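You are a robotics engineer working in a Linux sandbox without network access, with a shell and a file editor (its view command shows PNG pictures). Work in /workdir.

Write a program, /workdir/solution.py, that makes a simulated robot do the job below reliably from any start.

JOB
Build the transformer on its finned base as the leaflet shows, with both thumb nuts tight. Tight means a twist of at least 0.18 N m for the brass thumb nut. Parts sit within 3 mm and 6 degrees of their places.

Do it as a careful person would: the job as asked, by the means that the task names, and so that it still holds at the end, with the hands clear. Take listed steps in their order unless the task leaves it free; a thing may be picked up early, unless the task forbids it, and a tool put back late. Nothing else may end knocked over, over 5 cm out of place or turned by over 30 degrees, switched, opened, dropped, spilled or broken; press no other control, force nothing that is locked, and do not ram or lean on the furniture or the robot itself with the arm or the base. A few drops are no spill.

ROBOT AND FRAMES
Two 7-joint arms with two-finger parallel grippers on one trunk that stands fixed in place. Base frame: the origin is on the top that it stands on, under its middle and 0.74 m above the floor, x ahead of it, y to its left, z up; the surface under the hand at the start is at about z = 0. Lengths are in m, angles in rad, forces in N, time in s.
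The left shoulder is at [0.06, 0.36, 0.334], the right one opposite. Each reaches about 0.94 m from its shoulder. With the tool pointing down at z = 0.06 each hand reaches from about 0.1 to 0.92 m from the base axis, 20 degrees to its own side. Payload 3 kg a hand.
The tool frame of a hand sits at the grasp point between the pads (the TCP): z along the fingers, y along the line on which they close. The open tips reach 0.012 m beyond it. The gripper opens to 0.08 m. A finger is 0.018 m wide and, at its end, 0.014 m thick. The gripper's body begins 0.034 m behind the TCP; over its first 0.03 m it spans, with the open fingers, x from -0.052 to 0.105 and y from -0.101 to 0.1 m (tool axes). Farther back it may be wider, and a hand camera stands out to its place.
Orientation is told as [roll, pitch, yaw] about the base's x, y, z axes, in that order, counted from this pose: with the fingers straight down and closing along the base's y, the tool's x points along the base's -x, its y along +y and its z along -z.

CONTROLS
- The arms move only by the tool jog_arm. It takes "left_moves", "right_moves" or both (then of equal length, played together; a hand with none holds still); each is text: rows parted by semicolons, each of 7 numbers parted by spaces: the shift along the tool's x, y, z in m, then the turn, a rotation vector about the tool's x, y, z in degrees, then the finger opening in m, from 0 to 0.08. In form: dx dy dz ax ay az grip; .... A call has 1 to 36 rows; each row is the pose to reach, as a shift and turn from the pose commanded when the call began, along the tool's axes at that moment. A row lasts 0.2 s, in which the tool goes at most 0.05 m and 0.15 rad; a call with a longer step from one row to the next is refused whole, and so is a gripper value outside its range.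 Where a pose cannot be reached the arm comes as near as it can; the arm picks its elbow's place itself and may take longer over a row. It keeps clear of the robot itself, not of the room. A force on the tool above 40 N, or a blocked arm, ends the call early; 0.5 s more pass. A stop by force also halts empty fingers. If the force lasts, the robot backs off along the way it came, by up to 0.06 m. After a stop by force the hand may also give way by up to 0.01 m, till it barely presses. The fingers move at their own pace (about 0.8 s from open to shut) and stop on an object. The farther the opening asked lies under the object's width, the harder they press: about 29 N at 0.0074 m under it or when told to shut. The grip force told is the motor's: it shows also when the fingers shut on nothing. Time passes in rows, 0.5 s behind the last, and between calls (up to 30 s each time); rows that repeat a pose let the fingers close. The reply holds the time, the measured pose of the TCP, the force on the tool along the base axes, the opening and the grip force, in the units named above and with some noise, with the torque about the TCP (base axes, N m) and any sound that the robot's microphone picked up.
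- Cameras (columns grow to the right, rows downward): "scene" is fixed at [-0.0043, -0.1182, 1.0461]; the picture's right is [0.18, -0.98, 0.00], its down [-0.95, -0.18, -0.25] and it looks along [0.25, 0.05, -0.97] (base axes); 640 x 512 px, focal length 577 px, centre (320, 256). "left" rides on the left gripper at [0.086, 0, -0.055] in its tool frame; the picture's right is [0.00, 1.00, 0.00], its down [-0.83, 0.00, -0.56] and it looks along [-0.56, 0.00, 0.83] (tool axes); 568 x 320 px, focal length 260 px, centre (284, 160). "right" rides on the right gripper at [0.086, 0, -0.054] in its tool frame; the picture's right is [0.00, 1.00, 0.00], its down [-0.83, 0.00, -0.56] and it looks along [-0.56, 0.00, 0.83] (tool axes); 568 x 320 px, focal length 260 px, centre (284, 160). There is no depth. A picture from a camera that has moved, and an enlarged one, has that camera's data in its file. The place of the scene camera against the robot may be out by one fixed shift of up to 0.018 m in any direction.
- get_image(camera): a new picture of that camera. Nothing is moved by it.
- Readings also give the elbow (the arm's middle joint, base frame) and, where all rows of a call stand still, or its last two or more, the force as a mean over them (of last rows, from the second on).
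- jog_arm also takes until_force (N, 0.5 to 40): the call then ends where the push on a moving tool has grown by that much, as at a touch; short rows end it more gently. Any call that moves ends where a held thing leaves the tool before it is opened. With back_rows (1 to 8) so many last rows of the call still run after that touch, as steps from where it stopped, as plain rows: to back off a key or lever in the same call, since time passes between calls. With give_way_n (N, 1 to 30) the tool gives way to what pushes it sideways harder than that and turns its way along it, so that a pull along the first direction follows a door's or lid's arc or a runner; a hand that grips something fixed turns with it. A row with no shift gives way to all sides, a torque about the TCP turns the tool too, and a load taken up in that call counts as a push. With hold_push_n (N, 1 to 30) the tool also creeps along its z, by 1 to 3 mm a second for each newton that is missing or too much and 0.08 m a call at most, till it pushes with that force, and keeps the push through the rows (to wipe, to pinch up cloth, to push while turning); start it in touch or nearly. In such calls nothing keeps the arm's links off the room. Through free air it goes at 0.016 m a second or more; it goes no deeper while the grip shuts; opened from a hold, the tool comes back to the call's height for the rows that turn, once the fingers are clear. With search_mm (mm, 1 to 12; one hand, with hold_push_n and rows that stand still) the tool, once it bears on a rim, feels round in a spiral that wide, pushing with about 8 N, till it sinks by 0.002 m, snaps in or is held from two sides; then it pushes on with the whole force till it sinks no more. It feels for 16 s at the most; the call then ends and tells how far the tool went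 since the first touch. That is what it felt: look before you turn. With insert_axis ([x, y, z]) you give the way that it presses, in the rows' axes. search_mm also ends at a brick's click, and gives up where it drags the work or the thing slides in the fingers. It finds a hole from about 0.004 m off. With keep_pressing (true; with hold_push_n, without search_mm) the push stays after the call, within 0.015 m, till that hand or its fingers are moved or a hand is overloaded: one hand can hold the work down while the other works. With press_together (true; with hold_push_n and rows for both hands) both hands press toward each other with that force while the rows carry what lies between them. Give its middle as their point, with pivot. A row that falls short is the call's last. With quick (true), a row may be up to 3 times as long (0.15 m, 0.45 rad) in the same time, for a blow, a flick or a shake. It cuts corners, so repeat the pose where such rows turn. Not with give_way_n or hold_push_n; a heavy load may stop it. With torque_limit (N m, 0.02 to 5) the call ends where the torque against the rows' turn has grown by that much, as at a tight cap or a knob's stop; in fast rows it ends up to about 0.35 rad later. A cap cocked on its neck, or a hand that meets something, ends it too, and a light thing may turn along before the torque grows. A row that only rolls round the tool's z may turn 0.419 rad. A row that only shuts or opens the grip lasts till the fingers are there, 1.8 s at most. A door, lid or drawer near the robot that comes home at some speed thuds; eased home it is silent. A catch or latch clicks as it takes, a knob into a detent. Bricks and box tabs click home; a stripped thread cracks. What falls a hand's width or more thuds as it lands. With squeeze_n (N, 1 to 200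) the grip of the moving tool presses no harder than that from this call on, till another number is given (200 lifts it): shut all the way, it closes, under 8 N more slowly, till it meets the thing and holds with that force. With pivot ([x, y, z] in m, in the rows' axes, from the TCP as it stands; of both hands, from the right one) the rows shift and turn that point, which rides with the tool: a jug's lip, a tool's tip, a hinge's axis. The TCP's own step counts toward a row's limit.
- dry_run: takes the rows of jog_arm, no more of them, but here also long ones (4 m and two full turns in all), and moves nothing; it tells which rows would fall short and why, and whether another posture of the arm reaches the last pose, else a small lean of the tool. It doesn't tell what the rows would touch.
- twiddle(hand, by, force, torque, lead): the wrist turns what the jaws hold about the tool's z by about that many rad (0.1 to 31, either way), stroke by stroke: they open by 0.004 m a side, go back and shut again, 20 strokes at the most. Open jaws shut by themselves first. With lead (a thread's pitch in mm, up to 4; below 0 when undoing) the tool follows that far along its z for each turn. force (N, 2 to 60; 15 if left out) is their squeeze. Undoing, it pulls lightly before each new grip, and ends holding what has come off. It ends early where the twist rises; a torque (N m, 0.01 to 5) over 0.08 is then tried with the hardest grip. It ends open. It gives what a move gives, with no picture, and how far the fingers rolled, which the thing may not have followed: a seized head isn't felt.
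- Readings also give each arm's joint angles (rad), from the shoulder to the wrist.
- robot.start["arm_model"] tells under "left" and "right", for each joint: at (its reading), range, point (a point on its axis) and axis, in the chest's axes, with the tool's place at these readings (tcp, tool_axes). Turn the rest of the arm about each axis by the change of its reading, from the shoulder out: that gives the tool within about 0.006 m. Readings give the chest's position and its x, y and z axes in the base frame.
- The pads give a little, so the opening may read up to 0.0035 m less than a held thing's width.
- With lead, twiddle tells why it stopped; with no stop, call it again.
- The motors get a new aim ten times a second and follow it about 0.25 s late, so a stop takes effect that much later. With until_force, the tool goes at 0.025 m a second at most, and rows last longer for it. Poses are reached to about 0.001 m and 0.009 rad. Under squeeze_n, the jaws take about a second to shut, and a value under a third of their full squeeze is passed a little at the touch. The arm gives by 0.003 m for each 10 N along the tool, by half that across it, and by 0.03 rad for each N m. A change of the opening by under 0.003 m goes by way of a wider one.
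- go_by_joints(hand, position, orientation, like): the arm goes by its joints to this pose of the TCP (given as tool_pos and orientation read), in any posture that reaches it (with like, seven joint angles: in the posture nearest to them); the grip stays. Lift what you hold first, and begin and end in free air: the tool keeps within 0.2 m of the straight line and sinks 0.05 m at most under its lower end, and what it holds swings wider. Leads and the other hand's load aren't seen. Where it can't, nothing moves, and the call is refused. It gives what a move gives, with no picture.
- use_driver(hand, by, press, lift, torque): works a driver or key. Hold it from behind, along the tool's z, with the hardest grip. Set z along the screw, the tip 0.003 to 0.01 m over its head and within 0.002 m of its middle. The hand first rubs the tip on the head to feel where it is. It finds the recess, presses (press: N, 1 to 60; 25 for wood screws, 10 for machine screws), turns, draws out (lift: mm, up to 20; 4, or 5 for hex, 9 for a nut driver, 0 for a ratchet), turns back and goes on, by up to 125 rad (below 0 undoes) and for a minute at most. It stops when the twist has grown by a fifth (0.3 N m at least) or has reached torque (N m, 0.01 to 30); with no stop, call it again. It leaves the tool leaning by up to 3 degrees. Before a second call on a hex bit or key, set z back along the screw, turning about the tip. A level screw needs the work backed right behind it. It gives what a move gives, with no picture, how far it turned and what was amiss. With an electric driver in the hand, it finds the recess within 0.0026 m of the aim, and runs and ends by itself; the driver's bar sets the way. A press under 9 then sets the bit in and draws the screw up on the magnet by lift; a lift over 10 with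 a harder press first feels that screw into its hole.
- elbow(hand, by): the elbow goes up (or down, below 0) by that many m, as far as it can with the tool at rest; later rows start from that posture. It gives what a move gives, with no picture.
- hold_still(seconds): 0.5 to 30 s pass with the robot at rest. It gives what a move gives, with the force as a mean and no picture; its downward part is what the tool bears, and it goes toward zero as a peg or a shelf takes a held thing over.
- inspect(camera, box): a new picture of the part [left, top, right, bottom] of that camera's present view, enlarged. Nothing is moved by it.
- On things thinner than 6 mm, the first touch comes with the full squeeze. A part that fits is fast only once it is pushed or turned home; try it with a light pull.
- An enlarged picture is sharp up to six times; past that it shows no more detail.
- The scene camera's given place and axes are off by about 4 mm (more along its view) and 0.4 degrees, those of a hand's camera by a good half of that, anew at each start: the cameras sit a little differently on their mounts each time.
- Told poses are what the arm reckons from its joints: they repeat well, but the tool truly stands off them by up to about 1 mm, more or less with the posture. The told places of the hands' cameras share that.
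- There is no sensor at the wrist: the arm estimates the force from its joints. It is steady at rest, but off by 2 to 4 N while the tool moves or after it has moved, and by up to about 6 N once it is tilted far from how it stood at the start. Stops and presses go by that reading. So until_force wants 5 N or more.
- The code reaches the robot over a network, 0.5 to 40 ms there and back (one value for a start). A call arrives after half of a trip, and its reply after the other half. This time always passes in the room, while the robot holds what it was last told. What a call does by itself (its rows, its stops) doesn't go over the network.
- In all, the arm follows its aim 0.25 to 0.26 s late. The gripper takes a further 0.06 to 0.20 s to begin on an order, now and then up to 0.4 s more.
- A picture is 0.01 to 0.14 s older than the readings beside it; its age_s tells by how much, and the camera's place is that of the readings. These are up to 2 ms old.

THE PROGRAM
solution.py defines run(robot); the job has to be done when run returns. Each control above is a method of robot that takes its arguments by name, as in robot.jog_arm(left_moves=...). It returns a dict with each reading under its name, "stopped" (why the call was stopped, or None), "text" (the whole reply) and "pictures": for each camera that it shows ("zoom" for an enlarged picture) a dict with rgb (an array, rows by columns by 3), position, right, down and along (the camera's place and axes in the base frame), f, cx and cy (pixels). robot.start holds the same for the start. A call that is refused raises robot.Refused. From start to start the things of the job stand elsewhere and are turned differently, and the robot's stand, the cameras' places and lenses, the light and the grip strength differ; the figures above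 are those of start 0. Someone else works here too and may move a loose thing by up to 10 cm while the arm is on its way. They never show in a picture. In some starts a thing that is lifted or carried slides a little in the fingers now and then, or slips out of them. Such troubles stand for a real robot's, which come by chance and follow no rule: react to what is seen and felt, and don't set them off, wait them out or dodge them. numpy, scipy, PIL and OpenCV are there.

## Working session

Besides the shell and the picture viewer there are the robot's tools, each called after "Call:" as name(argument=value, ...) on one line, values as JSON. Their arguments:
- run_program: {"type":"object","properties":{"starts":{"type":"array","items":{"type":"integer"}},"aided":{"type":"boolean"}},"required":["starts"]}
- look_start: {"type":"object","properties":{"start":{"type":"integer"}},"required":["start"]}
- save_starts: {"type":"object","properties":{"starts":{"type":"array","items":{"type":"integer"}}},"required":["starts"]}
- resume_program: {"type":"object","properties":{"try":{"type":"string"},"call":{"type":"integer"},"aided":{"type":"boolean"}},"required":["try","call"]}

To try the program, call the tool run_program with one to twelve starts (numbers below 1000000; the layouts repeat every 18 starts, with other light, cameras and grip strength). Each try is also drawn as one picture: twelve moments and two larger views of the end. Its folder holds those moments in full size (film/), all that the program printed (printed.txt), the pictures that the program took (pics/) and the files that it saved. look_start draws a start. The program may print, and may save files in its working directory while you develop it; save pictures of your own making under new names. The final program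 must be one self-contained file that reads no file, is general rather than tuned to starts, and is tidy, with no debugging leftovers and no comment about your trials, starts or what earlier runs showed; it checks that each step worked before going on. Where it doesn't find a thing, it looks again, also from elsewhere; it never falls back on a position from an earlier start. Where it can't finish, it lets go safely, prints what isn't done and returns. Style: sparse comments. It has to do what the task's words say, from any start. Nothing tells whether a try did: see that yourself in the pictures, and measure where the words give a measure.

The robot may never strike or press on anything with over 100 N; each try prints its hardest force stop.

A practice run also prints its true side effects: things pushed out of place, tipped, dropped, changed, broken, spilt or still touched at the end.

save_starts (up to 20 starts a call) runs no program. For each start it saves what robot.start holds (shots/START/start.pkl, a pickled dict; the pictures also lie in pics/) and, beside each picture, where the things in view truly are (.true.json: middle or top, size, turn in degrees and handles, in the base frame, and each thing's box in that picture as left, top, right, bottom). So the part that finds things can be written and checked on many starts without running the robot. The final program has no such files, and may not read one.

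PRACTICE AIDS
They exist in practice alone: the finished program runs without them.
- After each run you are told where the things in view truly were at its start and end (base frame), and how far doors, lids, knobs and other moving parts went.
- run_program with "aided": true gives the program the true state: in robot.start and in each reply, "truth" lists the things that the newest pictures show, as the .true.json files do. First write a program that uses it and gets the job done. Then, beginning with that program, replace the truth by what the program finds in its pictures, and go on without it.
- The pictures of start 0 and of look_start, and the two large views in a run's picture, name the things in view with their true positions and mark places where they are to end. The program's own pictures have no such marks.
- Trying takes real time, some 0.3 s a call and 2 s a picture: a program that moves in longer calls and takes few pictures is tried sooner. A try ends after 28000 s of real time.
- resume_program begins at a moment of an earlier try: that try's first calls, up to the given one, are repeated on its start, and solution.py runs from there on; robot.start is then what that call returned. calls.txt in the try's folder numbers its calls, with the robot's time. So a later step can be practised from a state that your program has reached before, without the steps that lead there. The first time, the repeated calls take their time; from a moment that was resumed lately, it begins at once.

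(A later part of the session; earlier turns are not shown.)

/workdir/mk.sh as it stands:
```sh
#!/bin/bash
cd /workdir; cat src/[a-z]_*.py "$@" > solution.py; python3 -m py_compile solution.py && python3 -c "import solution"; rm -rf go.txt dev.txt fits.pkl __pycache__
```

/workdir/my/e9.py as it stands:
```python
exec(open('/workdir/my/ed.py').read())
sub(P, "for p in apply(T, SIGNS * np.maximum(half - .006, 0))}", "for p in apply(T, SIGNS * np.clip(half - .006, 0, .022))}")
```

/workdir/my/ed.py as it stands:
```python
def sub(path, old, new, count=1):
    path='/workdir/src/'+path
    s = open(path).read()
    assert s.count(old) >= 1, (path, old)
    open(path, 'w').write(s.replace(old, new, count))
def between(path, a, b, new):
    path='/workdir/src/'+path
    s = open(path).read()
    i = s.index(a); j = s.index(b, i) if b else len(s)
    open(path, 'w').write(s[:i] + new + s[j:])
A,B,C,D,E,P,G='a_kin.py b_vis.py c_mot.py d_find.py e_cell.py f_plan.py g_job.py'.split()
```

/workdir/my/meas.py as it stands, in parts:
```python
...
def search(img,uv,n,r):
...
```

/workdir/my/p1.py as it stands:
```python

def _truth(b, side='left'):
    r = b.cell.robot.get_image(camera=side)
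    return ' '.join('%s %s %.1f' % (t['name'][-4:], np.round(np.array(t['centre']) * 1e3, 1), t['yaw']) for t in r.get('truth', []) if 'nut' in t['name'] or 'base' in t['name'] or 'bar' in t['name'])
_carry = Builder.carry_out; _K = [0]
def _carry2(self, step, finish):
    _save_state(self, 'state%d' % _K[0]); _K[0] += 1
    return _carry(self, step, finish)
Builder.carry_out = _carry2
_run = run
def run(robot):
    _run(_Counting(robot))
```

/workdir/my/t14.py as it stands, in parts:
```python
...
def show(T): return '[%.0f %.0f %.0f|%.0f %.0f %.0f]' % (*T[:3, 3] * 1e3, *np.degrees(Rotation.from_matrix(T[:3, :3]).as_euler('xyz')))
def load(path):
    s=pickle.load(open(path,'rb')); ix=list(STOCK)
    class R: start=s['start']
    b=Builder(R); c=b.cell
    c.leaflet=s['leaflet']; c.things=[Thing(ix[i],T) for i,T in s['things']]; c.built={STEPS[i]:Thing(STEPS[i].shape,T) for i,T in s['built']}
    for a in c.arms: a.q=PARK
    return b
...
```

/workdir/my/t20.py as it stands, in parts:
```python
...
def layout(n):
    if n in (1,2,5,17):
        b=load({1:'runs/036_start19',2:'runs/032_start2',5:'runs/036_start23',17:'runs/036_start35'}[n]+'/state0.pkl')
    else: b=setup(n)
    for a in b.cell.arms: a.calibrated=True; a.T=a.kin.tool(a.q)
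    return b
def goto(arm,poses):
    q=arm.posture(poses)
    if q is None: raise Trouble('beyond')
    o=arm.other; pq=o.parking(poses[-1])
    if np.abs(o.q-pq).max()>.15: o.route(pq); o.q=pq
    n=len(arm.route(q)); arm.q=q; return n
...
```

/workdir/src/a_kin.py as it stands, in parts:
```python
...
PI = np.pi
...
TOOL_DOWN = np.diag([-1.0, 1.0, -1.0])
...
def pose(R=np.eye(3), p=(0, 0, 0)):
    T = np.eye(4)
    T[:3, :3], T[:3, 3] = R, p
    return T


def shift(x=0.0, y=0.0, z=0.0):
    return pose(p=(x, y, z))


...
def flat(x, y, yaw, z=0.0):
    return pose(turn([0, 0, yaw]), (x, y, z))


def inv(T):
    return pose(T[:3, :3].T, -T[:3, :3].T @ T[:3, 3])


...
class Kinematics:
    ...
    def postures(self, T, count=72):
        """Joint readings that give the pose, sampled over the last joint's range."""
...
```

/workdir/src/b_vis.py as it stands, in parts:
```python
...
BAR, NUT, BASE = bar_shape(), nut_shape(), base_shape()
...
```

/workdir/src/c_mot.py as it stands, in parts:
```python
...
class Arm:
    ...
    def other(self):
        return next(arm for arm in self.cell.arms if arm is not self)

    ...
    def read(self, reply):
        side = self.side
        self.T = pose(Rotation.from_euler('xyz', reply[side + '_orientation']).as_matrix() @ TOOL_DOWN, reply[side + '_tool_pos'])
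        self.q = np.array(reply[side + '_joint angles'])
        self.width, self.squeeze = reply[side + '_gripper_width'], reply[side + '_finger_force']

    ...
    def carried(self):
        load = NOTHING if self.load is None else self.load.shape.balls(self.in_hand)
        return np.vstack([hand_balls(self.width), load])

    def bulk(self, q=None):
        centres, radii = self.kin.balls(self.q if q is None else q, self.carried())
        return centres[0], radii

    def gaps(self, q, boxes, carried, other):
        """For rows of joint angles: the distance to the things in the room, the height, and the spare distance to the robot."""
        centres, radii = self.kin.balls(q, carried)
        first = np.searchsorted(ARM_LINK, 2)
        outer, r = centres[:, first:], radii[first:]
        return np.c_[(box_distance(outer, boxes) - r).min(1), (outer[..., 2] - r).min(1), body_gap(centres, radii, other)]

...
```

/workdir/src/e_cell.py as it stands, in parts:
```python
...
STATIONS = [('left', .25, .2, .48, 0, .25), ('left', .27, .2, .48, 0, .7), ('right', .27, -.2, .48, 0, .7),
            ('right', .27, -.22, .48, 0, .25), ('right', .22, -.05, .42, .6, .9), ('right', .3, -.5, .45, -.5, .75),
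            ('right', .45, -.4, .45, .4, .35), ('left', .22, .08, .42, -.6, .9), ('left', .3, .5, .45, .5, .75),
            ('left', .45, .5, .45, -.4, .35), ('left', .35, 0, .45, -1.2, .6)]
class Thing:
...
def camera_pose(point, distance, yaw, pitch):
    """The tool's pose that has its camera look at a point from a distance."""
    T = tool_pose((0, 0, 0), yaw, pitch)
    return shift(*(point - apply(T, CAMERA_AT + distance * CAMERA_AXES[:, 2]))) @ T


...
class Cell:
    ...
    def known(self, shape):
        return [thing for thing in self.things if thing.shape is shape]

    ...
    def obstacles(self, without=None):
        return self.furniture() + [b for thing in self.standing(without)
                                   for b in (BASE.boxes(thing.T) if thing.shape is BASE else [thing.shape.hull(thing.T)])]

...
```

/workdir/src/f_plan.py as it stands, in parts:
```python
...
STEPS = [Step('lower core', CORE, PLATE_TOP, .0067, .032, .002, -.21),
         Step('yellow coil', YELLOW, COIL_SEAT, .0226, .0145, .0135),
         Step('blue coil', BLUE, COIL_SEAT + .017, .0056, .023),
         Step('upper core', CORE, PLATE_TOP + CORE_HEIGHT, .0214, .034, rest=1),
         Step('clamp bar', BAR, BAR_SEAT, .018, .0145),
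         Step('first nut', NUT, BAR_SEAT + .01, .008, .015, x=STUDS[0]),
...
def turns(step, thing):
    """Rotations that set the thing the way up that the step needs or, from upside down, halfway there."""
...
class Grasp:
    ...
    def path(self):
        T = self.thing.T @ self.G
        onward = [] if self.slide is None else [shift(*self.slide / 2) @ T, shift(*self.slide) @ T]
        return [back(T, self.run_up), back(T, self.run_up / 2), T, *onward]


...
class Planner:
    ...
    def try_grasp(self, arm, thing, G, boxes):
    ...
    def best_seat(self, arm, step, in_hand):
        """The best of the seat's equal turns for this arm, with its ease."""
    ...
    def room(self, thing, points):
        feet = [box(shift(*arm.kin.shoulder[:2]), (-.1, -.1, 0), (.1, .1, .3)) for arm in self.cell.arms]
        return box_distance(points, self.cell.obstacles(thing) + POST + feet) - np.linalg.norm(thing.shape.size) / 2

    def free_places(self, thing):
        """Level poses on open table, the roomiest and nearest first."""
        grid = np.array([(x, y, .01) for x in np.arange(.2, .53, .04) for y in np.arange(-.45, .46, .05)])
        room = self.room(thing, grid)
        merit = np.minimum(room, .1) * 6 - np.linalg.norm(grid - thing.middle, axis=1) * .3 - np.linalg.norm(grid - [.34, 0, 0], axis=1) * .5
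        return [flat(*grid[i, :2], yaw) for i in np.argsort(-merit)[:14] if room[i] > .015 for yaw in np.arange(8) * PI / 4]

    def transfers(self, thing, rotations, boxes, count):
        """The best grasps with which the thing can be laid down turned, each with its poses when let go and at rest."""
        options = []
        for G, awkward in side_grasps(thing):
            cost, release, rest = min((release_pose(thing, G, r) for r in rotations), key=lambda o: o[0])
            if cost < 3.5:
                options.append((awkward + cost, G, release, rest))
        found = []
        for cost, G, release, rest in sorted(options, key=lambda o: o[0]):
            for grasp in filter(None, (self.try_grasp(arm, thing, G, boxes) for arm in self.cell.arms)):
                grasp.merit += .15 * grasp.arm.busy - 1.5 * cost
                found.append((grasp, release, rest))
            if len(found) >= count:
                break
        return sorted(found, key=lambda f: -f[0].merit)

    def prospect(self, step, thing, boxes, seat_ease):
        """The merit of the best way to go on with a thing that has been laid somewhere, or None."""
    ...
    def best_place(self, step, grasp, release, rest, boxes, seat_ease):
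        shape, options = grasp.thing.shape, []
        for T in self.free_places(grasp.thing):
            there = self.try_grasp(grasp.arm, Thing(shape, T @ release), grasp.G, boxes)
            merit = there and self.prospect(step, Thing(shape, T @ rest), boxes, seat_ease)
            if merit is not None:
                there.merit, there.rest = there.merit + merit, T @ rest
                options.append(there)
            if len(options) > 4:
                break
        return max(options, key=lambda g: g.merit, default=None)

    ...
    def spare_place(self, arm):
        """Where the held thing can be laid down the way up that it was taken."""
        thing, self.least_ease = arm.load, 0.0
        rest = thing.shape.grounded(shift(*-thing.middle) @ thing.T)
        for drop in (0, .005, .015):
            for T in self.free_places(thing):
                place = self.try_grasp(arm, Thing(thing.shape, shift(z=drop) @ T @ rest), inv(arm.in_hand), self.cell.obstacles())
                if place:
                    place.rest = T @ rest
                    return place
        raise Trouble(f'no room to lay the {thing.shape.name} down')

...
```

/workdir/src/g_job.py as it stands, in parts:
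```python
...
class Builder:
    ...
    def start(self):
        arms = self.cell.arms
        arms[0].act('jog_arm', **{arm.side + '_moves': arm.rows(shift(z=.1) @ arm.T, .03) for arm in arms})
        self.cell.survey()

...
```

```bash
cd /workdir && export OMP_NUM_THREADS=1 && cat > my/t25.py <<'E'
exec(open("my/t20.py").read().rsplit("if __name__",1)[0])
b=layout(6); c=b.cell; p=b.planner
c.things=[t for t in c.things if t.shape in (BASE,BAR,NUT)]; c.built={s:Thing(s.shape,s.seat) for s in STEPS[:4]}
step=STEPS[4]; th=c.known(BAR)[0]; boxes=c.obstacles(th); p.least_ease=.4
se={arm: p.best_seat(arm, step, inv(step.grasp))[1] for arm in c.arms}
print([show(T) for T in p.free_places(th)[::8]])
t=time.time(); tr=p.transfers(th,turns(step,th),boxes,12); print(time.time()-t,len(tr))
for g,rel,rest in tr[:6]:
    t=time.time(); n=0;m=0
    for T in p.free_places(th):
        there=p.try_grasp(g.arm,Thing(BAR,T@rel),g.G,boxes); n+=bool(there)
        if there: m+=p.prospect(step,Thing(BAR,T@rest),boxes,se) is not None
    print(g.arm.side,show(th.T@g.G@pose(TOOL_DOWN)),round(g.merit,2),n,m,time.time()-t,flush=True)
E
timeout 200 python3 my/t25.py | cut -c1-600
```

```text
['[240 -150 0|0 0 0]', '[320 -450 0|0 0 0]', '[360 -450 0|0 0 0]', '[400 -450 0|0 0 0]', '[280 -150 0|0 0 0]', '[440 -450 0|0 0 0]', '[320 400 0|0 0 0]', '[200 -150 0|0 0 0]', '[360 400 0|0 0 0]', '[400 400 0|0 0 0]', '[440 400 0|0 0 0]', '[320 450 0|0 0 0]', '[360 450 0|0 0 0]', '[400 450 0|0 0 0]']
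0.5946187973022461 12
left [137 -158 14|0 0 -93] 1.64 45 0 2.0434927940368652
left [137 -163 14|0 0 -93] 1.55 46 0 2.0309014320373535
left [137 -153 14|0 0 -93] 1.55 45 0 1.8512754440307617
left [137 -158 17|0 17 87] 1.43 56 0 2.170426368713379
left [137 -163 16|0 -14 -93] 1.37 49 0 1.95658540725708
left [137 -153 16|0 -14 -93] 1.37 51 0 1.8409614562988281
```

```bash
cd /workdir && export OMP_NUM_THREADS=1 && cat > my/t25.py <<'E'
exec(open("my/t20.py").read().rsplit("if __name__",1)[0])
b=layout(6); c=b.cell; p=b.planner
c.things=[t for t in c.things if t.shape in (BASE,BAR,NUT)]; c.built={s:Thing(s.shape,s.seat) for s in STEPS[:4]}
step=STEPS[4]; th=c.known(BAR)[0]; boxes=c.obstacles(th); p.least_ease=0
se={arm: p.best_seat(arm, step, inv(step.grasp))[1] for arm in c.arms}
for arm in c.arms:
  print(arm.side)
  for y in np.arange(.45,-.5,-.05):
    row=''
    for x in np.arange(.2,.53,.04):
        e=[]
        for yaw in np.arange(8)*PI/4:
            T=flat(x,y,yaw); g=p.try_grasp(arm,Thing(BAR,T),step.grasp,boxes)
            e.append(0 if g is None else arm.postures(g.path(),boxes)[1].max())
        row+=' %.1f/%d%s'%(max(e),sum(np.array(e)>.4),'*' if p.room(th,np.array([[x,y,.01]]))[0]>.015 else ' ')
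    print('%5.2f'%y,row)
E
timeout 300 python3 my/t25.py | cut -c1-600
```

```text
left
 0.45  0.0/0  0.0/0* 0.0/0* 0.0/0* 0.0/0* 0.9/7* 1.0/8* 1.0/7* 0.5/1*
 0.40  0.0/0  0.0/0* 0.0/0* 0.0/0* 0.0/0* 0.8/5* 1.0/8* 1.0/7* 0.5/1*
 0.35  0.0/0  0.0/0* 0.0/0* 0.0/0* 0.0/0* 0.9/5* 1.0/7* 1.0/6* 0.5/1*
 0.30  0.0/0  0.0/0* 0.0/0* 0.0/0* 0.0/0* 0.9/3  0.5/2  0.0/0  0.0/0 
 0.25  0.0/0  0.0/0  0.0/0  0.0/0  0.0/0  0.0/0  0.0/0  0.0/0  0.0/0 
 0.20  0.0/0  0.0/0  0.0/0  0.0/0  0.8/1  0.0/0  0.0/0  0.0/0  0.0/0 
 0.15  0.0/0  0.0/0  0.0/0  0.0/0  1.0/2  0.0/0  0.0/0  0.0/0  0.0/0 
 0.10  0.0/0  0.0/0  0.0/0  0.0/0  0.0/0  0.0/0  0.0/0  0.0/0  0.0/0 
 0.05  0.8/3  0.0/0  0.0/0  0.6/2  0.2/0  0.0/0  0.0/0  0.0/0  0.0/0 
 0.00  1.0/6  1.0/2  1.0/1  1.0/8  1.0/4  0.0/0  0.0/0  0.0/0  0.0/0 
-0.05  1.0/6  1.0/4  1.0/4  1.0/8  1.0/4  0.0/0  0.0/0  0.0/0  0.0/0 
-0.10  1.0/8* 1.0/8* 1.0/8  1.0/8* 1.0/5  0.0/0  0.0/0  0.0/0  0.0/0 
-0.15  1.0/8* 1.0/8* 1.0/8* 1.0/8* 1.0/5  0.0/0  0.0/0  0.0/0  0.0/0 
-0.20  1.0/5  1.0/7* 1.0/8* 1.0/8  1.0/5  0.0/0  0.0/0  0.0/0  0.0/0 
-0.25  0.0/0  1.0/7* 1.0/7* 1.0/8  1.0/2  1.0/1  0.8/1  0.1/0  0.0/0 
-0.30  0.0/0  0.5/2* 1.0/7* 1.0/8  1.0/4  1.0/4  0.9/7  0.0/0* 0.0/0*
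-0.35  0.0/0  0.2/0* 1.0/6* 1.0/7* 1.0/8  1.0/8  0.0/0* 0.0/0* 0.0/0*
-0.40  0.0/0  0.0/0* 1.0/7* 0.0/0* 0.0/0* 0.0/0* 0.0/0* 0.0/0* 0.0/0*
-0.45  0.0/0  0.0/0* 0.0/0* 0.0/0* 0.0/0* 0.0/0* 0.0/0* 0.0/0* 0.0/0*
right
 0.45  0.0/0  0.0/0* 0.0/0* 0.0/0* 0.0/0* 0.0/0* 0.0/0* 0.0/0* 0.0/0*
 0.40  0.0/0  0.0/0* 0.0/0* 0.0/0* 0.0/0* 0.0/0* 0.0/0* 0.0/0* 0.0/0*
 0.35  0.0/0  0.3/0* 0.6/6* 1.0/7* 1.0/8* 1.0/8* 0.0/0* 0.0/0* 0.0/0*
 0.30  0.0/0  0.5/2* 1.0/7* 1.0/7* 1.0/7* 1.0/5  0.5/2  0.0/0  0.0/0 
 0.25  0.0/0  0.4/4  0.5/3  1.0/5  1.0/3  0.0/0  0.0/0  0.0/0  0.0/0 
 0.20  0.0/0  0.0/0  0.0/0  0.5/1  1.0/1  0.0/0  0.0/0  0.0/0  0.0/0 
 0.15  0.0/0  0.0/0  0.0/0  0.0/0  1.0/2  0.0/0  0.0/0  0.0/0  0.0/0 
 0.10  0.0/0  0.0/0  0.0/0  0.0/0  0.0/0  0.0/0  0.0/0  0.0/0  0.0/0 
 0.05  0.8/4  0.0/0  0.0/0  0.6/3  1.0/2  0.0/0  0.0/0  0.0/0  0.0/0 
 0.00  1.0/6  0.1/0  1.0/2  1.0/8  1.0/4  0.0/0  0.0/0  0.0/0  0.0/0 
-0.05  0.9/6  1.0/4  1.0/4  1.0/7  1.0/3  0.0/0  0.0/0  0.0/0  0.0/0 
-0.10  0.0/0* 0.0/0* 0.9/5  1.0/8* 1.0/5  0.0/0  0.0/0  0.0/0  0.0/0 
-0.15  0.0/0* 0.0/0* 0.0/0* 0.7/3* 1.0/5  0.0/0  0.0/0  0.0/0  0.0/0 
-0.20  0.0/0  0.0/0* 0.0/0* 0.0/0  0.8/3  0.0/0  0.0/0  0.0/0  0.0/0 
-0.25  0.0/0  0.0/0* 0.0/0* 0.0/0  0.0/0  1.0/1  0.8/2  0.1/0  0.0/0 
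-0.30  0.0/0  0.0/0* 0.0/0* 0.0/0  0.0/0  0.8/2  1.0/8  1.0/6* 0.5/1*
-0.35  0.0/0  0.0/0* 0.0/0* 0.0/0* 0.0/0  0.9/5  1.0/8* 1.0/7* 0.5/1*
-0.40  0.0/0  0.0/0* 0.0/0* 0.0/0* 0.0/0* 0.8/4* 1.0/8* 1.0/7* 0.5/1*
-0.45  0.0/0  0.0/0* 0.0/0* 0.0/0* 0.0/0* 0.9/7* 1.0/8* 1.0/7* 0.5/1*
```

```bash
cd /workdir && export OMP_NUM_THREADS=1 && cat > /tmp/e5.py <<'E'
exec(open('my/ed.py').read())
between(P,"    def free_places(self, thing):","    def transfers(",'''    def free_places(self, thing, *teams):
        """Level poses on open table: first those that are roomy, near, and handy for some arm of each team."""
        grid = np.array([(x, y, .01) for x in np.arange(.2, .5, .04) for y in np.arange(-.45, .46, .05)])
        room = self.room(thing, grid)
        merit = np.minimum(room, .08) * 6 - np.linalg.norm(grid - thing.middle, axis=1) * .3 - np.linalg.norm(grid - [.34, 0, 0], axis=1) * .5
        for team in teams:
            reach = np.linalg.norm([(grid - arm.kin.shoulder)[:, :2] for arm in team], axis=2)
            merit -= 10 * np.maximum(np.abs(reach - .565) - .195, 0).min(0)
        best = [i for i in np.argsort(-merit) if room[i] > .015][:12]
        return [flat(*grid[i, :2], yaw) for i in best for yaw in np.arange(8) * PI / 4]

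''')
sub(P,"for T in self.free_places(grasp.thing):","for T in self.free_places(grasp.thing, [grasp.arm], [arm for arm in seat_ease if seat_ease[arm]]):")
sub(P,"for T in self.free_places(thing):","for T in self.free_places(thing, [arm]):")
E
python3 /tmp/e5.py; timeout 570 python3 my/t20.py 6 7 8 9 10 11 12 13 14 15 16 17 2>&1 | cut -c1-700
```

```text
6: r3.0/4/1 | r2.8/1/1 | r1.6/1([130 221 17|-0 -14 112] -> [324 340 17|-0 -14 112])r3.5/1/1 | l2.0/2([307 -179 23|0 0 90] -> [320 -100 23|0 0 135])r3.3/2/1 | l1.6/2([137 -158 14|0 0 -93] -> [320 -100 14|0 0 -48])r3.3/2/1 | r3.5/1/1 | r3.1/2/2 23s
7: r3.3/3/1 | r3.5/2/1 | r0.9!0.15/1(drag [7 116 45|0 32 30] by [0.04 0.02])r0.9!0.15/3([49 123 17|0 17 57] -> [282 290 17|0 17 -78])r3.5/2/1 | l1.9/3([141 -87 22|0 0 164] -> [280 -50 22|0 0 -16])r3.2/4/1 | l0.4/3([40 -117 14|0 0 103] -> [215 -91 14|0 0 -122])r3.3/3/2 | r1.5/2([425 -212 17|0 -26 83] -> [440 -300 17|0 -26 83])r3.5/1/3 | r1.6/3([297 -455 17|0 -26 160] -> [440 -350 17|0 -26 70])r3.5/1/3 60s
8: l3.2/1/1 | r3.3/2/1 | r2.8/1/2 | r3.5/2/2 | r1.2/2([184 17 17|0 43 84] -> [200 50 17|0 43 -6])r3.5/1/2 | r3.5/1/1 | r3.5/2/3 7s
9: l3.3/2/1 | l3.5/1/1 | l3.5/1/1 | l3.5/1/1 | l3.5/1/1 | l3.5/1/2 | l3.5/1/1 3s
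10: l1.5/2([215 -171 23|0 -26 -173] -> [355 -246 18|0 53 142])r1.5/3([360 -250 17|0 -26 142] -> [480 -254 19|-0 53 -83])r3.5/1/1 | r3.5/1/1 | r2.1/1([240 322 17|0 -14 -171] -> [280 200 17|0 -14 -171])r3.5/1/2 | r1.6!0.15/2(drag [85 40 50|0 46 30] by [0.09 0.09])r1.3/2([173 103 22|0 -14 -168] -> [277 245 21|0 56 -123])r1.4/1([280 250 17|0 -26 -123] -> [281 246 19|0 53 -78])r3.5/1/1 | r1.5/6([328 -400 17|-0 17 3] -> [280 200 17|-0 17 3])r3.5/4/1 | r3.5/1/1 | l1.3/2([178 -273 17|0 -26 -140] -> [237 -196 17|0 -26 -50])l3.5/1/1 38s
11: l2.9/3/1 | r3.3/2/1 | r1.9/2([175 86 17|0 -26 -115] -> [280 200 17|0 -26 -115])r3.5/2/1 | r3.4/3/2 | l3.1/2/2 | l3.5/1/1 | l3.5/3/2 15s
12: l3.3/2/1 | r3.2/2/2 | r2.1/1([244 315 17|0 -14 131] -> [280 200 17|0 -14 131])r3.5/1/2 | l3.3/2/2 | l3.5/2/2 | l3.2/1/1 | l2.7/2/3 10s
13: r3.2/2/1 | r3.5/1/2 | r3.0/1/2 | r3.5/1/1 | l0.6/2([177 -218 16|0 -14 -155] -> [364 -180 16|0 -14 -155])l3.5/1/1 | l3.5/1/2 | l3.5/2/2 7s
14: l3.2/1/1 | l3.4/1/1 | r2.1/2([294 238 17|0 0 -129] -> [440 300 17|0 0 -129])l3.3/2/2 | l3.5/1/1 | r1.6/2([244 111 14|0 0 72] -> [200 -0 14|0 0 162])l3.0/3/2 | l3.5/2/1 | l1.8/2([293 -47 16|0 -14 -79] -> [360 -0 16|0 -14 -79])l3.5/1/2 12s
15: r2.9/2/2 | r3.4/2/2 | r2.1/3([509 245 17|0 0 -60] -> [355 151 17|0 0 -15])r3.5/2/2 | r3.5/1/1 | l3.3/2/1 | l3.5/1/1 | l1.7/1([181 -249 16|0 -14 -150] -> [240 -200 16|0 -14 -150])l3.5/1/2 15s
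16: r3.3/2/1 | r3.5/1/1 | r3.5/1/1 | r3.2/1/1 | l1.2/2([204 -211 17|-0 -26 -65] -> [318 -195 17|-0 -26 -65])l3.3/2/2 | l3.5/2/3 | l1.9/1([218 -78 14|0 0 -139] -> [360 -50 14|0 0 -139])r3.3/2/1 10s
17: l1.5/1(turn)l3.5/1/2 | r1.8/2([176 195 15|0 0 133] -> [280 350 14|0 0 -92])r3.5/2/2 | r3.5/1/1 | r3.4/4/2 | r1.6!0.15/2(drag [162 -250 28|0 46 60] by [0.   0.13])l3.0/2/3 | l3.5/2/1 | l3.4/1/3 30s
```

```bash
cd /workdir && export OMP_NUM_THREADS=1 && ls shots | tr '\n' ' '; cat > my/t26.py <<'E'
exec(open("my/t20.py").read().rsplit("if __name__",1)[0])
def one(i):
    class R: start=pickle.load(open(f'shots/{i}/start.pkl','rb'))
    b=Builder(R); c=b.cell; s='%d: '%i
    for a in c.arms:
        s+=show(a.T@pose(TOOL_DOWN))
        T=shift(z=.1)@a.T; q=a.kin.postures(T,400); a.q=q[np.abs(q-a.q).max(1).argmin()]; a.T=T
        s+=' %s '%a.gaps(a.q[None],c.obstacles(),a.carried(),a.other.bulk())[0].round(2)
    for k,(side,x,y,z,yaw,pitch) in enumerate(STATIONS[:4]):
        arm=next(a for a in c.arms if a.side==side); t=time.time()
        try: s+=' %d'%goto(arm,[camera_pose(np.array([x,y,z]),0,yaw,pitch)])
        except Trouble as e: s+=' FAIL(%s)'%e
        s+='(%.0fs)'%(time.time()-t)
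    return s
if __name__=='__main__':
    from multiprocessing import Pool
    with Pool(2) as p:
        for o in p.imap(one,sorted(int(d) for d in os.listdir('shots') if d.isdigit())): print(o,flush=True)
E
timeout 500 python3 my/t26.py
```

```text
0 1 10 11 12 13 14 15 16 17 2 3 4 5 6 7 8 9 0: [522 26 254|0 0 0] [0.02 0.34 0.16] [427 -411 252|-0 0 0] [0.08 0.34 0.17]  1(0s) 1(0s) 1(0s) 1(0s)
1: [554 81 283|0 0 0] [-0.01  0.37  0.16] [521 -368 344|0 0 0] [0.03 0.43 0.15]  1(0s) 1(0s) 1(0s) 1(0s)
2: [531 311 284|0 0 0] [0.01 0.37 0.16] [556 -125 337|0 0 0] [-0.01  0.43  0.14]  1(0s) 1(0s) 1(0s) 1(0s)
3: [474 272 302|-0 0 0] [0.07 0.39 0.15] [474 -106 262|0 0 0] [0.07 0.35 0.13]  1(0s) 1(0s) 1(0s) 1(0s)
4: [605 2 292|0 0 0] [-0.06  0.38  0.15] [434 -518 350|0 0 0] [0.11 0.44 0.15]  1(0s) 1(0s) 1(0s) 1(0s)
5: [554 147 297|0 0 0] [-0.01  0.38  0.16] [449 -259 307|0 0 0] [0.1  0.39 0.15]  1(0s) 1(0s) 1(0s) 1(0s)
6: [614 331 258|0 0 0] [-0.07  0.35  0.16] [544 -133 313|0 -0 0] [0.   0.4  0.15]  1(0s) 1(0s) 1(0s) 1(0s)
7: [482 286 282|0 0 0] [0.06 0.37 0.17] [455 -169 316|0 0 0] [0.09 0.4  0.15]  1(0s) 1(0s) 1(0s) 1(0s)
8: [442 426 354|0 0 0] [0.1  0.44 0.14] [632 -50 326|0 0 0] [-0.09  0.41  0.14]  1(0s) 1(0s) 1(0s) 1(0s)
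9: [565 153 291|0 0 0] [-0.02  0.38  0.16] [529 -281 268|0 0 0] [0.02 0.36 0.16]  1(0s) 1(0s) 1(0s) 1(0s)
10: [484 33 298|0 0 0] [0.06 0.39 0.11] [426 -304 291|0 0 0] [0.11 0.38 0.09]  1(0s) 1(0s) 1(0s) 1(0s)
11: [567 211 349|0 0 0] [-0.02  0.44  0.16] [590 -290 256|0 -0 0] [-0.04  0.34  0.16]  1(0s) 1(0s) 1(0s) 1(0s)
12: [520 143 352|0 -0 0] [0.03 0.44 0.15] [513 -318 267|0 0 -0] [0.03 0.35 0.16]  1(0s) 1(0s) 1(0s) 1(0s)
13: [602 272 291|0 0 0] [-0.06  0.38  0.16] [663 -210 351|0 0 0] [-0.12  0.44  0.13]  1(0s) 1(0s) 1(0s) 1(0s)
14: [507 232 246|-0 -0 -0] [0.04 0.33 0.18] [476 -243 326|0 0 -0] [0.07 0.41 0.15]  1(0s) 1(0s) 1(0s) 1(0s)
15: [558 226 250|0 0 0] [-0.01  0.34  0.18] [632 -294 282|0 0 0] [-0.09  0.37  0.15]  1(0s) 1(0s) 1(0s) 1(0s)
16: [573 320 312|0 -0 0] [-0.03  0.4   0.16] [482 -177 314|0 0 0] [0.06 0.4  0.15]  1(0s) 1(0s) 1(0s) 1(0s)
17: [616 280 290|0 -0 0] [-0.07  0.38  0.16] [602 -176 311|0 0 0] [-0.06  0.4   0.15]  1(0s) 1(0s) 1(0s) 1(0s)
```

```bash
cd /workdir && ./mk.sh my/dev.py my/p1.py
```

```text
(no output)
```

Call:
run_program(starts=[57,61,46,71])

```text
start 57: the program ran to its end; ended at 801 s after 568 calls; force stops 1, the hardest at 40 N; side effects: none; picture: runs/041_start57/film.png
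truly, at the start (base frame, m): transformer base middle [0.205, 0.1, 0.055], turned 104.0 degrees; ferrite core middle [0.2, 0.409, 0.016], turned -96.0 degrees; wound coil middle [0.131, 0.256, 0.009], turned 167.0 degrees; wound coil middle [0.278, 0.234, 0.014], turned 46.0 degrees; ferrite core middle [0.215, -0.165, 0.016], turned -88.0 degrees; clamp bar middle [0.336, 0.015, 0.005], turned -86.0 degrees; brass thumb nut middle [0.338, -0.203, 0.008], turned -174.0 degrees; brass thumb nut middle [0.003, -0.167, 0.008], turned 66.0 degrees; leaflet middle [0.487, 0.021, 0.133], turned -84.0 degrees
truly, at the end (base frame, m): transformer base middle [0.203, 0.1, 0.055], turned 86.0 degrees; ferrite core middle [0.203, 0.1, 0.042], turned -93.0 degrees; wound coil middle [0.203, 0.1, 0.044], turned -93.0 degrees; wound coil middle [0.203, 0.1, 0.066], turned -93.0 degrees; ferrite core middle [0.203, 0.099, 0.075], turned 86.0 degrees; clamp bar middle [0.203, 0.1, 0.096], turned 87.0 degrees; brass thumb nut middle [0.2, 0.053, 0.109], turned 123.0 degrees; brass thumb nut middle [0.206, 0.147, 0.109], turned 38.0 degrees
lower core: a pose is beyond the left arm
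first nut: the right arm was stopped: stopped in row 10 (right hand): the force on the tool passed its limit at 40 N (the readings are from after the stop); the commanded pose is now the measured one
The transformer is built and both nuts are tight.

start 61: the program ran to its end; ended at 1034 s after 778 calls; force stops 0; side effects: none; picture: runs/041_start61/film.png
truly, at the start (base frame, m): transformer base middle [0.192, 0.068, 0.055], turned -160.0 degrees; ferrite core middle [0.227, -0.058, 0.016], turned 4.0 degrees; wound coil middle [0.223, 0.236, 0.009], turned 144.0 degrees; wound coil middle [0.006, 0.099, 0.014], turned -123.0 degrees; ferrite core middle [0.141, -0.087, 0.016], turned -106.0 degrees; clamp bar middle [0.051, -0.164, 0.005], turned 103.0 degrees; brass thumb nut middle [0.425, -0.212, 0.008], turned -67.0 degrees; brass thumb nut middle [0.296, -0.455, 0.008], turned -110.0 degrees; leaflet middle [0.46, 0.042, 0.133], turned -97.0 degrees
truly, at the end (base frame, m): transformer base middle [0.191, 0.065, 0.055], turned -167.0 degrees; ferrite core middle [0.191, 0.065, 0.042], turned 13.0 degrees; wound coil middle [0.19, 0.066, 0.044], turned -167.0 degrees; wound coil middle [0.191, 0.065, 0.066], turned 13.0 degrees; ferrite core middle [0.192, 0.065, 0.075], turned -167.0 degrees; clamp bar middle [0.191, 0.065, 0.096], turned 12.0 degrees; brass thumb nut middle [0.237, 0.076, 0.109], turned -51.0 degrees; brass thumb nut middle [0.145, 0.055, 0.109], turned -67.0 degrees
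yellow coil: the yellow coil is not where it was
yellow coil: the right arm was stopped: stopped in row 9 (right hand): the held thing left the tool; the commanded pose is now the measured one
yellow coil: the right arm was stopped: stopped in row 8 (right hand): the held thing left the tool; the commanded pose is now the measured one
solution.py:1896: UserWarning: Gimbal lock detected. Setting third angle to zero since it is not possible to uniquely determine all angles.
  if after: _p('<<', name, after(self, r, *a), 'cpu %.1f' % (_time.process_time() - t))
yellow coil: the left arm was stopped: stopped in row 7 (left hand): the held thing left the tool; the commanded pose is now the measured one
yellow coil: the left arm fell short
blue coil: the right arm was stopped: stopped in row 4 (right hand): the held thing left the tool; the commanded pose is now the measured one
upper core: the core is not where it was
The transformer is built and both nuts are tight.

start 46: the program ran to its end; ended at 880 s after 673 calls; force stops 0; side effects: none; picture: runs/041_start46/film.png
truly, at the start (base frame, m): transformer base middle [0.27, -0.027, 0.055], turned -43.0 degrees; wound coil middle [0.315, 0.108, 0.009], turned 67.0 degrees; wound coil middle [0.24, 0.322, 0.014], turned -81.0 degrees; ferrite core middle [0.215, -0.171, 0.016], turned -83.0 degrees; clamp bar middle [0.328, -0.4, 0.005], turned 3.0 degrees; brass thumb nut middle [0.428, -0.38, 0.008], turned 173.0 degrees; leaflet middle [0.512, 0.077, 0.133], turned -98.0 degrees
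truly, at the end (base frame, m): transformer base middle [0.278, -0.027, 0.055], turned -73.0 degrees; ferrite core middle [0.279, -0.026, 0.075], turned -73.0 degrees; wound coil middle [0.278, -0.027, 0.044], turned -72.0 degrees; wound coil middle [0.278, -0.026, 0.066], turned -73.0 degrees; ferrite core middle [0.278, -0.026, 0.042], turned 107.0 degrees; clamp bar middle [0.278, -0.026, 0.096], turned 107.0 degrees; brass thumb nut middle [0.292, -0.072, 0.109], turned -130.0 degrees; brass thumb nut middle [0.264, 0.018, 0.109], turned -128.0 degrees
upper core: the core is not where it was
upper core: the core is not where it was
upper core: the core is not where it was
The transformer is built and both nuts are tight.

start 71: the program ran to its end; ended at 688 s after 526 calls; force stops 0; side effects: none; picture: runs/041_start71/film.png
truly, at the start (base frame, m): 
truly, at the end (base frame, m): transformer base middle [0.265, 0.059, 0.055], turned 4.0 degrees; ferrite core middle [0.265, 0.059, 0.042], turned -176.0 degrees; wound coil middle [0.266, 0.059, 0.044], turned 4.0 degrees; wound coil middle [0.265, 0.059, 0.066], turned 4.0 degrees; ferrite core middle [0.265, 0.059, 0.075], turned -176.0 degrees; clamp bar middle [0.264, 0.059, 0.096], turned 4.0 degrees; brass thumb nut middle [0.312, 0.062, 0.109], turned -4.0 degrees; brass thumb nut middle [0.218, 0.056, 0.109], turned 170.0 degrees
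The transformer is built and both nuts are tight.
```

```bash
cd /workdir && d=runs/041_start57; grep -n -B12 -A6 '!! .*beyond' $d/dev.txt | cut -c1-300 | head -50; echo ......; grep -n -B14 -A8 'passed its limit' $d/dev.txt | cut -c1-330 | head -60
```

```text
25-[32 33s] >> reach_for 
26-[36 41s]   recognise#17 core [198. 410.  16.] [199.8 408.1 1.1|0.1 -0.0 84.2]
27-[36 41s]   fit#18 refit core share 0.89 n 268 d [-1.2 -1.9 1.1|0.1 -0.0 -0.1] 
28-[37 43s] left jog_arm move<reach_for  p [231.9 405.1  44.1] err [-0.2 0.2 -0.2|-0.0 0.2 -0.0] w 79.9 ff 0.1 F [-2.1  0.8  0.6] q [-0.76  0.33  0.56  2.77 -0.42  1.05  0.15]  
29-[38 43s]   fit#19 refit core share 0.97 n 225 d [0.1 -0.3 1.0|0.2 0.0 0.0] 
30-[39 44s] left jog_arm move<reach_for  p [219.5 406.2  33.6] err [0.2 -0.1 -0.1|-0.0 -0.2 -0.0] w 79.9 ff 0.0 F [-3.4  0.2  0.9] q [-0.76  0.36  0.53  2.79 -0.47  1.    0.18]  
31-[40 46s] left jog_arm feel_to<reach_for {'until_force': 8} p [204.8 408.   22.8] err [-0.5 0.3 0.3|-0.0 -0.2 -0.0] w 79.9 ff 0.0 F [-3.8  1.3  1.9] q [-0.75  0.39  0.49  2.82 -0.52  0.96  0.21]  
32-[40 46s] >> pick 
33-[41 48s] left jog_arm set_grip<grab {'squeeze_n': 200} p [205.2 408.1  22.7] err [0.4 0.1 -0.1|0.4 0.4 0.1] w 65.0 ff 21.0 F [-3.4  1.4  1.3] q [-0.74  0.39  0.48  2.81 -0.52  0.96  0.22]  
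34-[42 50s] left jog_arm pick<g  p [309.7 397.2 111.8] err [-0.2 -0.0 0.2|-0.0 -0.0 -0.1] w 65.0 ff 20.8 F [-2.1  1.6 -0.8] q [-0.76  0.22  0.68  2.58 -0.25  1.32  0.06]  
35-[43 50s]   fit#20 check_load core share 0.93 n 167 d [-0.3 -0.1 1.1|-0.2 0.4 0.0] 
36-[43 50s] >> lay_down 
37:[43 50s] !! lay_down a pose is beyond the left arm
38:[43 50s] !! pick a pose is beyond the left arm
39-[43 50s] >> recover lower core 
40-[44 51s] left jog_arm recover<g  p [309.5 397.2 170.5] err [-0.2 0.0 0.5|0.0 0.0 0.0] w 65.0 ff 20.9 F [-2.5  0.6 -0.4] q [-0.76  0.01  0.7   2.58 -0.13  1.46 -0.07]  
41-[45 51s] >> lay_down 
42-[47 53s]   fit#21 check_load core share 0.96 n 167 d [0.0 0.1 0.0|0.2 -0.1 0.0] 
43-[48 55s] left jog_arm move<lay_down  p [440.3 354.1  34.1] err [0.0 -0.4 0.4|-0.1 -0.2 -0.1] w 65.0 ff 21.4 F [-2.6  1.   0.1] q [-0.58  0.47  0.29  2.46  0.92  0.91  0.33]  
44-[49 57s] left jog_arm lay_down<g {'until_force': 6} p [440.4 354.8  22.7] err [0.1 0.7 2.9|-0.0 0.1 -0.1] w 65.0 ff 20.8 F [-1.8  1.3  2.1] q [-0.58  0.5   0.28  2.45  0.93  0.89  0.32] stopped in row 9 (left hand): the force on the tool changed by as much as was asked; the commanded pose now li 
......
521-[497 732s]   fit#191 refit base share 0.98 n 395 d [0.2 0.0 -0.3|0.0 0.0 0.0] 
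522-[497 732s]   fit#192 locate nut share 0.90 n 89 d [-0.1 0.2 0.8|0.1 0.0 0.0] 
523-[497 732s]   fit#193 locate nut share 0.90 n 89 d [-0.0 0.1 2.2|0.0 0.0 0.0] 
524-[497 732s] NUT [-0.1 0.2 1.5|0.1 0.0 0.0]
525-[498 734s] right jog_arm move<hand_at  p [201.3  51.5 137.2] err [0.1 0.1 0.1|-0.1 -0.0 -0.1] w 45.8 ff 0.1 F [1.1 2.  0.3] q [-0.31  0.65  1.45  2.54 -0.99  0.8  -2.79]  
526-[499 736s] right jog_arm feel_to<hand_at {'until_force': 8} p [201.7  51.2 117.4] err [0.5 -0.2 0.3|-0.0 0.0 -0.0] w 45.8 ff 0.0 F [0.6 2.6 0.8] q [-0.24  0.65  1.36  2.53 -1.04  0.76 -2.76]  
527-[499 736s] >> run_down right first nut 
528-[500 736s] right jog_arm g<tighten  p [201.7  51.5 117.7] err [0.5 0.1 0.6|0.2 0.0 35.0] w 45.8 ff 0.1 F [ 0.   2.9 -0.2] q [-0.27  0.76  1.39  2.52 -1.13  0.84 -3.32]  
529-[501 736s]   fit#194 refit base share 0.93 n 528 d [-0.5 0.4 1.1|-0.1 -0.1 -0.4] 
530-[501 736s]   fit#195 locate nut share 0.96 n 94 d [-0.1 0.1 -0.9|-0.4 0.6 -0.0] 
531-[501 736s]   fit#196 locate nut share 0.95 n 94 d [-0.1 0.1 0.6|-0.4 0.6 -0.0] 
532-[501 736s] NUT [-0.1 0.1 0.6|-0.4 0.6 -0.0]
533-[502 738s] right jog_arm move<run_down  p [201.6  51.4 117.6] err [0.2 -0.6 -0.1|0.1 0.1 -0.4] w 45.8 ff 0.1 F [-0.2  2.8 -0.2] q [-0.27  0.76  1.39  2.52 -1.13  0.84 -3.31]  
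534-[503 739s] right jog_arm set_grip<run_down {'squeeze_n': 13} p [201.7  51.4 117.6] err [0.1 0.0 0.0|-0.0 0.0 0.0] w 25.7 ff 12.8 F [-0.5  2.7  0.1] q [-0.27  0.76  1.39  2.52 -1.13  0.84 -3.32]  
535:[504 742s] right jog_arm run_down<g  p [201.6  50.8 117.3] err [0.0 -0.6 -0.3|0.1 -0.4 169.8] w 25.2 ff 11.4 F [-0.7  1.3 -0.4] q [ 0.12  0.22  1.04  2.6  -0.41  0.47 -0.47] stopped in row 10 (right hand): the force on the tool passed its limit at 40 N (the readings are from after th 
536:[504 742s] TEXT time: 741.8 | right joints allow a turn about the tool's z of: [2.793, -3.665] | head pan, tilt: [0.087, 1.087] | stops so far: 1, the hardest at 40 N | stopped in row 10 (right hand): the force on the tool passed its limit at 40 N (the readings are from after the stop); the commanded pose is now the measured
537:[504 742s] !! run_down the right arm was stopped: stopped in row 10 (right hand): the force on the tool passed its limit at 40 N (the readings are from after the stop); the commanded pose is now the measured one
538-[504 742s] >> recover first nut 
539-[505 743s] right jog_arm set_grip<recover  p [201.6  50.8 117.2] err [0.0 0.0 -0.1|0.0 0.0 0.0] w 40.3 ff 0.1 F [ 0.4  2.  -0.6] q [ 0.12  0.22  1.04  2.6  -0.42  0.47 -0.46]  
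540-[506 744s] right jog_arm recover<g  p [201.3  50.9 169.8] err [-0.3 0.1 -0.2|-0.0 0.1 -0.0] w 40.3 ff 0.0 F [-0.9  1.9 -0.6] q [ 0.01 -0.13  1.25  2.6   0.24  0.6  -0.94]  
541-[507 744s] >> hand_at first nut
542-[510 749s]   fit#197 refit base share 0.98 n 394 d [0.4 -0.5 -0.5|0.0 0.0 -0.1] 
543-[510 749s]   fit#198 locate nut share 0.89 n 89 d [-0.2 0.1 0.8|0.1 0.4 0.0] 
544-[510 749s]   fit#199 locate nut share 0.89 n 89 d [0.2 0.1 2.4|-0.1 0.1 -0.0] 
545-[511 749s]   fit#200 refit base share 0.98 n 394 d [0.3 -0.2 -0.4|-0.0 0.0 0.1] 
```

```bash
cd /workdir && for s in 57 61 46 71; do echo == $s; grep -E 'TWIST|WRUNG' runs/041_start$s/dev.txt | cut -c1-150; done
```

```text
== 57
[479 715s] TWIST [0.26 0.17 0.24 0.19 0.16 0.24 0.26 0.18 0.16] 0.21684128823680765 0.3723723105177246
[489 722s] TWIST [0.16 0.24 0.09 0.12 0.13 0.13 0.06 0.08 0.13] 0.21684128823680765 0.219303866171132
[492 725s] WRUNG 0.21684128823680765
[548 781s] TWIST [0.13 0.07 0.07 0.16 0.11 0.16 0.25 0.29 0.41] 0.1920012780954582 0.07904438200511046
[558 787s] TWIST [0.35 0.31 0.3  0.17 0.24 0.13 0.17 0.17 0.2 ] 0.29171848422036395 0.21109243976955688
[561 790s] WRUNG 0.29171848422036395
== 61
[676 945s] TWIST [ 0.2   0.2   0.32 -0.   -0.    0.1   0.21  0.04 -0.12] 0.13200886229025635 0.17677234233408787
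[686 952s] TWIST [0.07 0.12 0.02 0.14 0.2  0.3  0.24 0.41 0.32] 0.21564880171561596 0.0767683812960794
[696 959s] TWIST [0.24 0.21 0.25 0.22 0.38 0.42 0.16 0.11 0.05] 0.3031932017722349 0.12621253686978218
[699 961s] WRUNG 0.3031932017722349
[747 1008s] TWIST [-0.02  0.01  0.24 -0.01  0.14  0.15  0.08  0.14  0.09] 0.1092636110631941 0.11180356737232386
[757 1015s] TWIST [ 0.14  0.22  0.27  0.24  0.06  0.15 -0.    0.27  0.32] 0.19371689386206487 0.12873727794642678
[767 1021s] TWIST [0.11 0.3  0.12 0.15 0.11 0.02 0.07 0.03 0.27] 0.19371689386206487 0.1002815105696457
[770 1024s] WRUNG 0.19371689386206487
== 46
[572 786s] TWIST [0.2  0.13 0.23 0.26 0.24 0.34 0.29 0.27 0.24] 0.2505929442617609 0.04229335998927558
[582 793s] TWIST [0.21 0.22 0.24 0.21 0.22 0.1  0.08 0.14 0.13] 0.2606255899518663 0.22344392209914674
[585 796s] WRUNG 0.2606255899518663
[633 844s] TWIST [-0.04 -0.04 -0.06  0.01 -0.    0.02  0.07  0.15  0.1 ] 0.031054661036163757 0.16507309392455738
[643 850s] TWIST [0.14 0.1  0.13 0.17 0.14 0.16 0.12 0.19 0.2 ] 0.15145602921669518 0.3035092854687394
[653 857s] TWIST [0.18 0.18 0.17 0.24 0.16 0.26 0.21 0.13 0.21] 0.20012120146209206 0.29194873142137207
[663 864s] TWIST [0.26 0.23 0.16 0.18 0.05 0.09 0.04 0.   0.04] 0.21248902008243992 0.39477878654633747
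[666 867s] WRUNG 0.21248902008243992
== 71
[414 583s] TWIST [ 0.1  -0.05  0.1   0.06  0.05  0.04  0.04  0.01  0.08] 0.0396405854867905 0.1657308248689813
[424 590s] TWIST [0.12 0.08 0.07 0.08 0.19 0.16 0.17 0.26 0.3 ] 0.16500299884881733 0.21936029939518611
[434 596s] TWIST [0.22 0.2  0.2  0.25 0.24 0.29 0.25 0.25 0.27] 0.24390121476700005 0.4680716873205402
[444 603s] TWIST [0.28 0.21 0.26 0.23 0.19 0.2  0.16 0.09 0.02] 0.2516185207638144 0.4660115375514818
[447 606s] WRUNG 0.2516185207638144
[496 657s] TWIST [-0.    0.05  0.11  0.02  0.05  0.05  0.19  0.18  0.22] 0.10556231914654249 0.07143360783295379
[506 664s] TWIST [0.22 0.14 0.22 0.15 0.14 0.24 0.21 0.22 0.16] 0.18927373779655007 0.041636991167664866
[516 671s] TWIST [0.17 0.16 0.15 0.24 0.15 0.14 0.16 0.22 0.14] 0.19043028815796884 0.041432843687009654
[519 675s] WRUNG 0.19043028815796884
```

```bash
cd /workdir && for s in 57 61 46 71; do echo == $s; python3 - <<E
import re
L=open('runs/041_start$s/dev.txt').read().split('\n')
last=''
for i,l in enumerate(L):
    if '>>' in l: last=l
    m=re.search(r'refit base share (\S+) n \d+ d \[(.*)\|(.*)\]',l)
    if m:
        yaw=float(m[3].split()[2]); d=[float(x) for x in m[2].split()]
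        if abs(yaw)>1.0 or max(abs(d[0]),abs(d[1]))>1.8: print(l[:110],'   ',last)
E
done
```

```text
== 57
[446 688s]   fit#178 refit base share 0.88 n 541 d [-0.6 0.1 1.0|-0.1 -0.0 -1.9]      [396 604s] >> run_down right second nut 
[467 706s]   fit#181 refit base share 0.88 n 524 d [2.6 -0.8 1.0|0.1 -0.2 -3.2]      [450 694s] >> wring right second nut
[491 723s]   fit#187 refit base share 0.96 n 409 d [1.0 -1.1 0.9|0.0 -0.1 -2.2]      [450 694s] >> wring right second nut
[536 772s]   fit#206 refit base share 0.98 n 486 d [-1.7 0.6 0.6|0.0 0.1 -1.9]      [519 760s] >> wring right first nut
[560 789s]   fit#211 refit base share 0.91 n 439 d [-0.2 0.7 0.5|-0.0 0.2 -1.2]      [519 760s] >> wring right first nut
== 61
[698 960s]   fit#243 refit base share 0.96 n 441 d [-0.0 -1.0 0.7|0.0 0.0 -1.5]      [647 924s] >> wring right second nut
[714 983s]   fit#253 refit base share 0.78 n 493 d [0.8 2.0 -0.4|-0.1 -0.0 -1.0]      [706 970s] >> run_down right first nut 
[735 999s]   fit#256 refit base share 0.87 n 455 d [-1.2 -1.5 0.2|-0.1 -0.1 -1.1]      [718 988s] >> wring right first nut
[769 1023s]   fit#262 refit base share 0.96 n 525 d [0.6 2.1 0.1|0.0 0.0 -2.5]      [718 988s] >> wring right first nut
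== 46
[560 777s]   fit#214 refit base share 0.84 n 457 d [-2.3 -0.8 1.2|0.0 0.1 -2.2]      [543 764s] >> wring left second nut
[584 794s]   fit#219 refit base share 0.72 n 452 d [0.1 -0.8 0.1|-0.1 0.3 -2.8]      [543 764s] >> wring left second nut
[584 794s]   fit#220 refit base share 0.87 n 456 d [-0.3 -1.0 0.4|-0.0 -0.1 -1.9]      [543 764s] >> wring left second nut
[600 818s]   fit#230 refit base share 0.97 n 510 d [0.6 -0.3 0.5|-0.0 0.2 -1.6]      [592 805s] >> run_down left first nut 
[665 865s]   fit#242 refit base share 0.36 n 524 d [0.6 0.1 -0.2|0.0 -0.0 -2.5]      [604 824s] >> wring left first nut
[665 865s]   fit#244 refit base share 0.36 n 516 d [0.6 0.6 0.2|-0.0 0.0 -1.9]      [604 824s] >> wring left first nut
[665 865s]   fit#245 refit base share 0.45 n 510 d [0.6 1.0 -0.2|0.0 -0.0 -1.8]      [604 824s] >> wring left first nut
[665 865s]   fit#246 refit base share 0.86 n 476 d [0.6 3.4 0.4|-0.1 0.2 -5.7]      [604 824s] >> wring left first nut
== 71
[268 369s]   fit#110 refit base share 0.89 n 531 d [0.6 0.3 0.8|-0.1 -0.1 -1.2]      [266 366s] >> run_down left first nut 
[446 605s]   fit#173 refit base share 0.95 n 413 d [-0.4 -0.1 0.8|-0.0 0.1 -1.1]      [385 561s] >> wring left second nut
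[484 648s]   fit#186 refit base share 0.93 n 525 d [0.4 1.2 1.0|0.0 -0.1 -1.7]      [467 636s] >> wring left first nut
[518 672s]   fit#192 refit base share 0.91 n 439 d [-2.5 2.6 0.5|-0.1 0.0 -4.2]      [467 636s] >> wring left first nut
```

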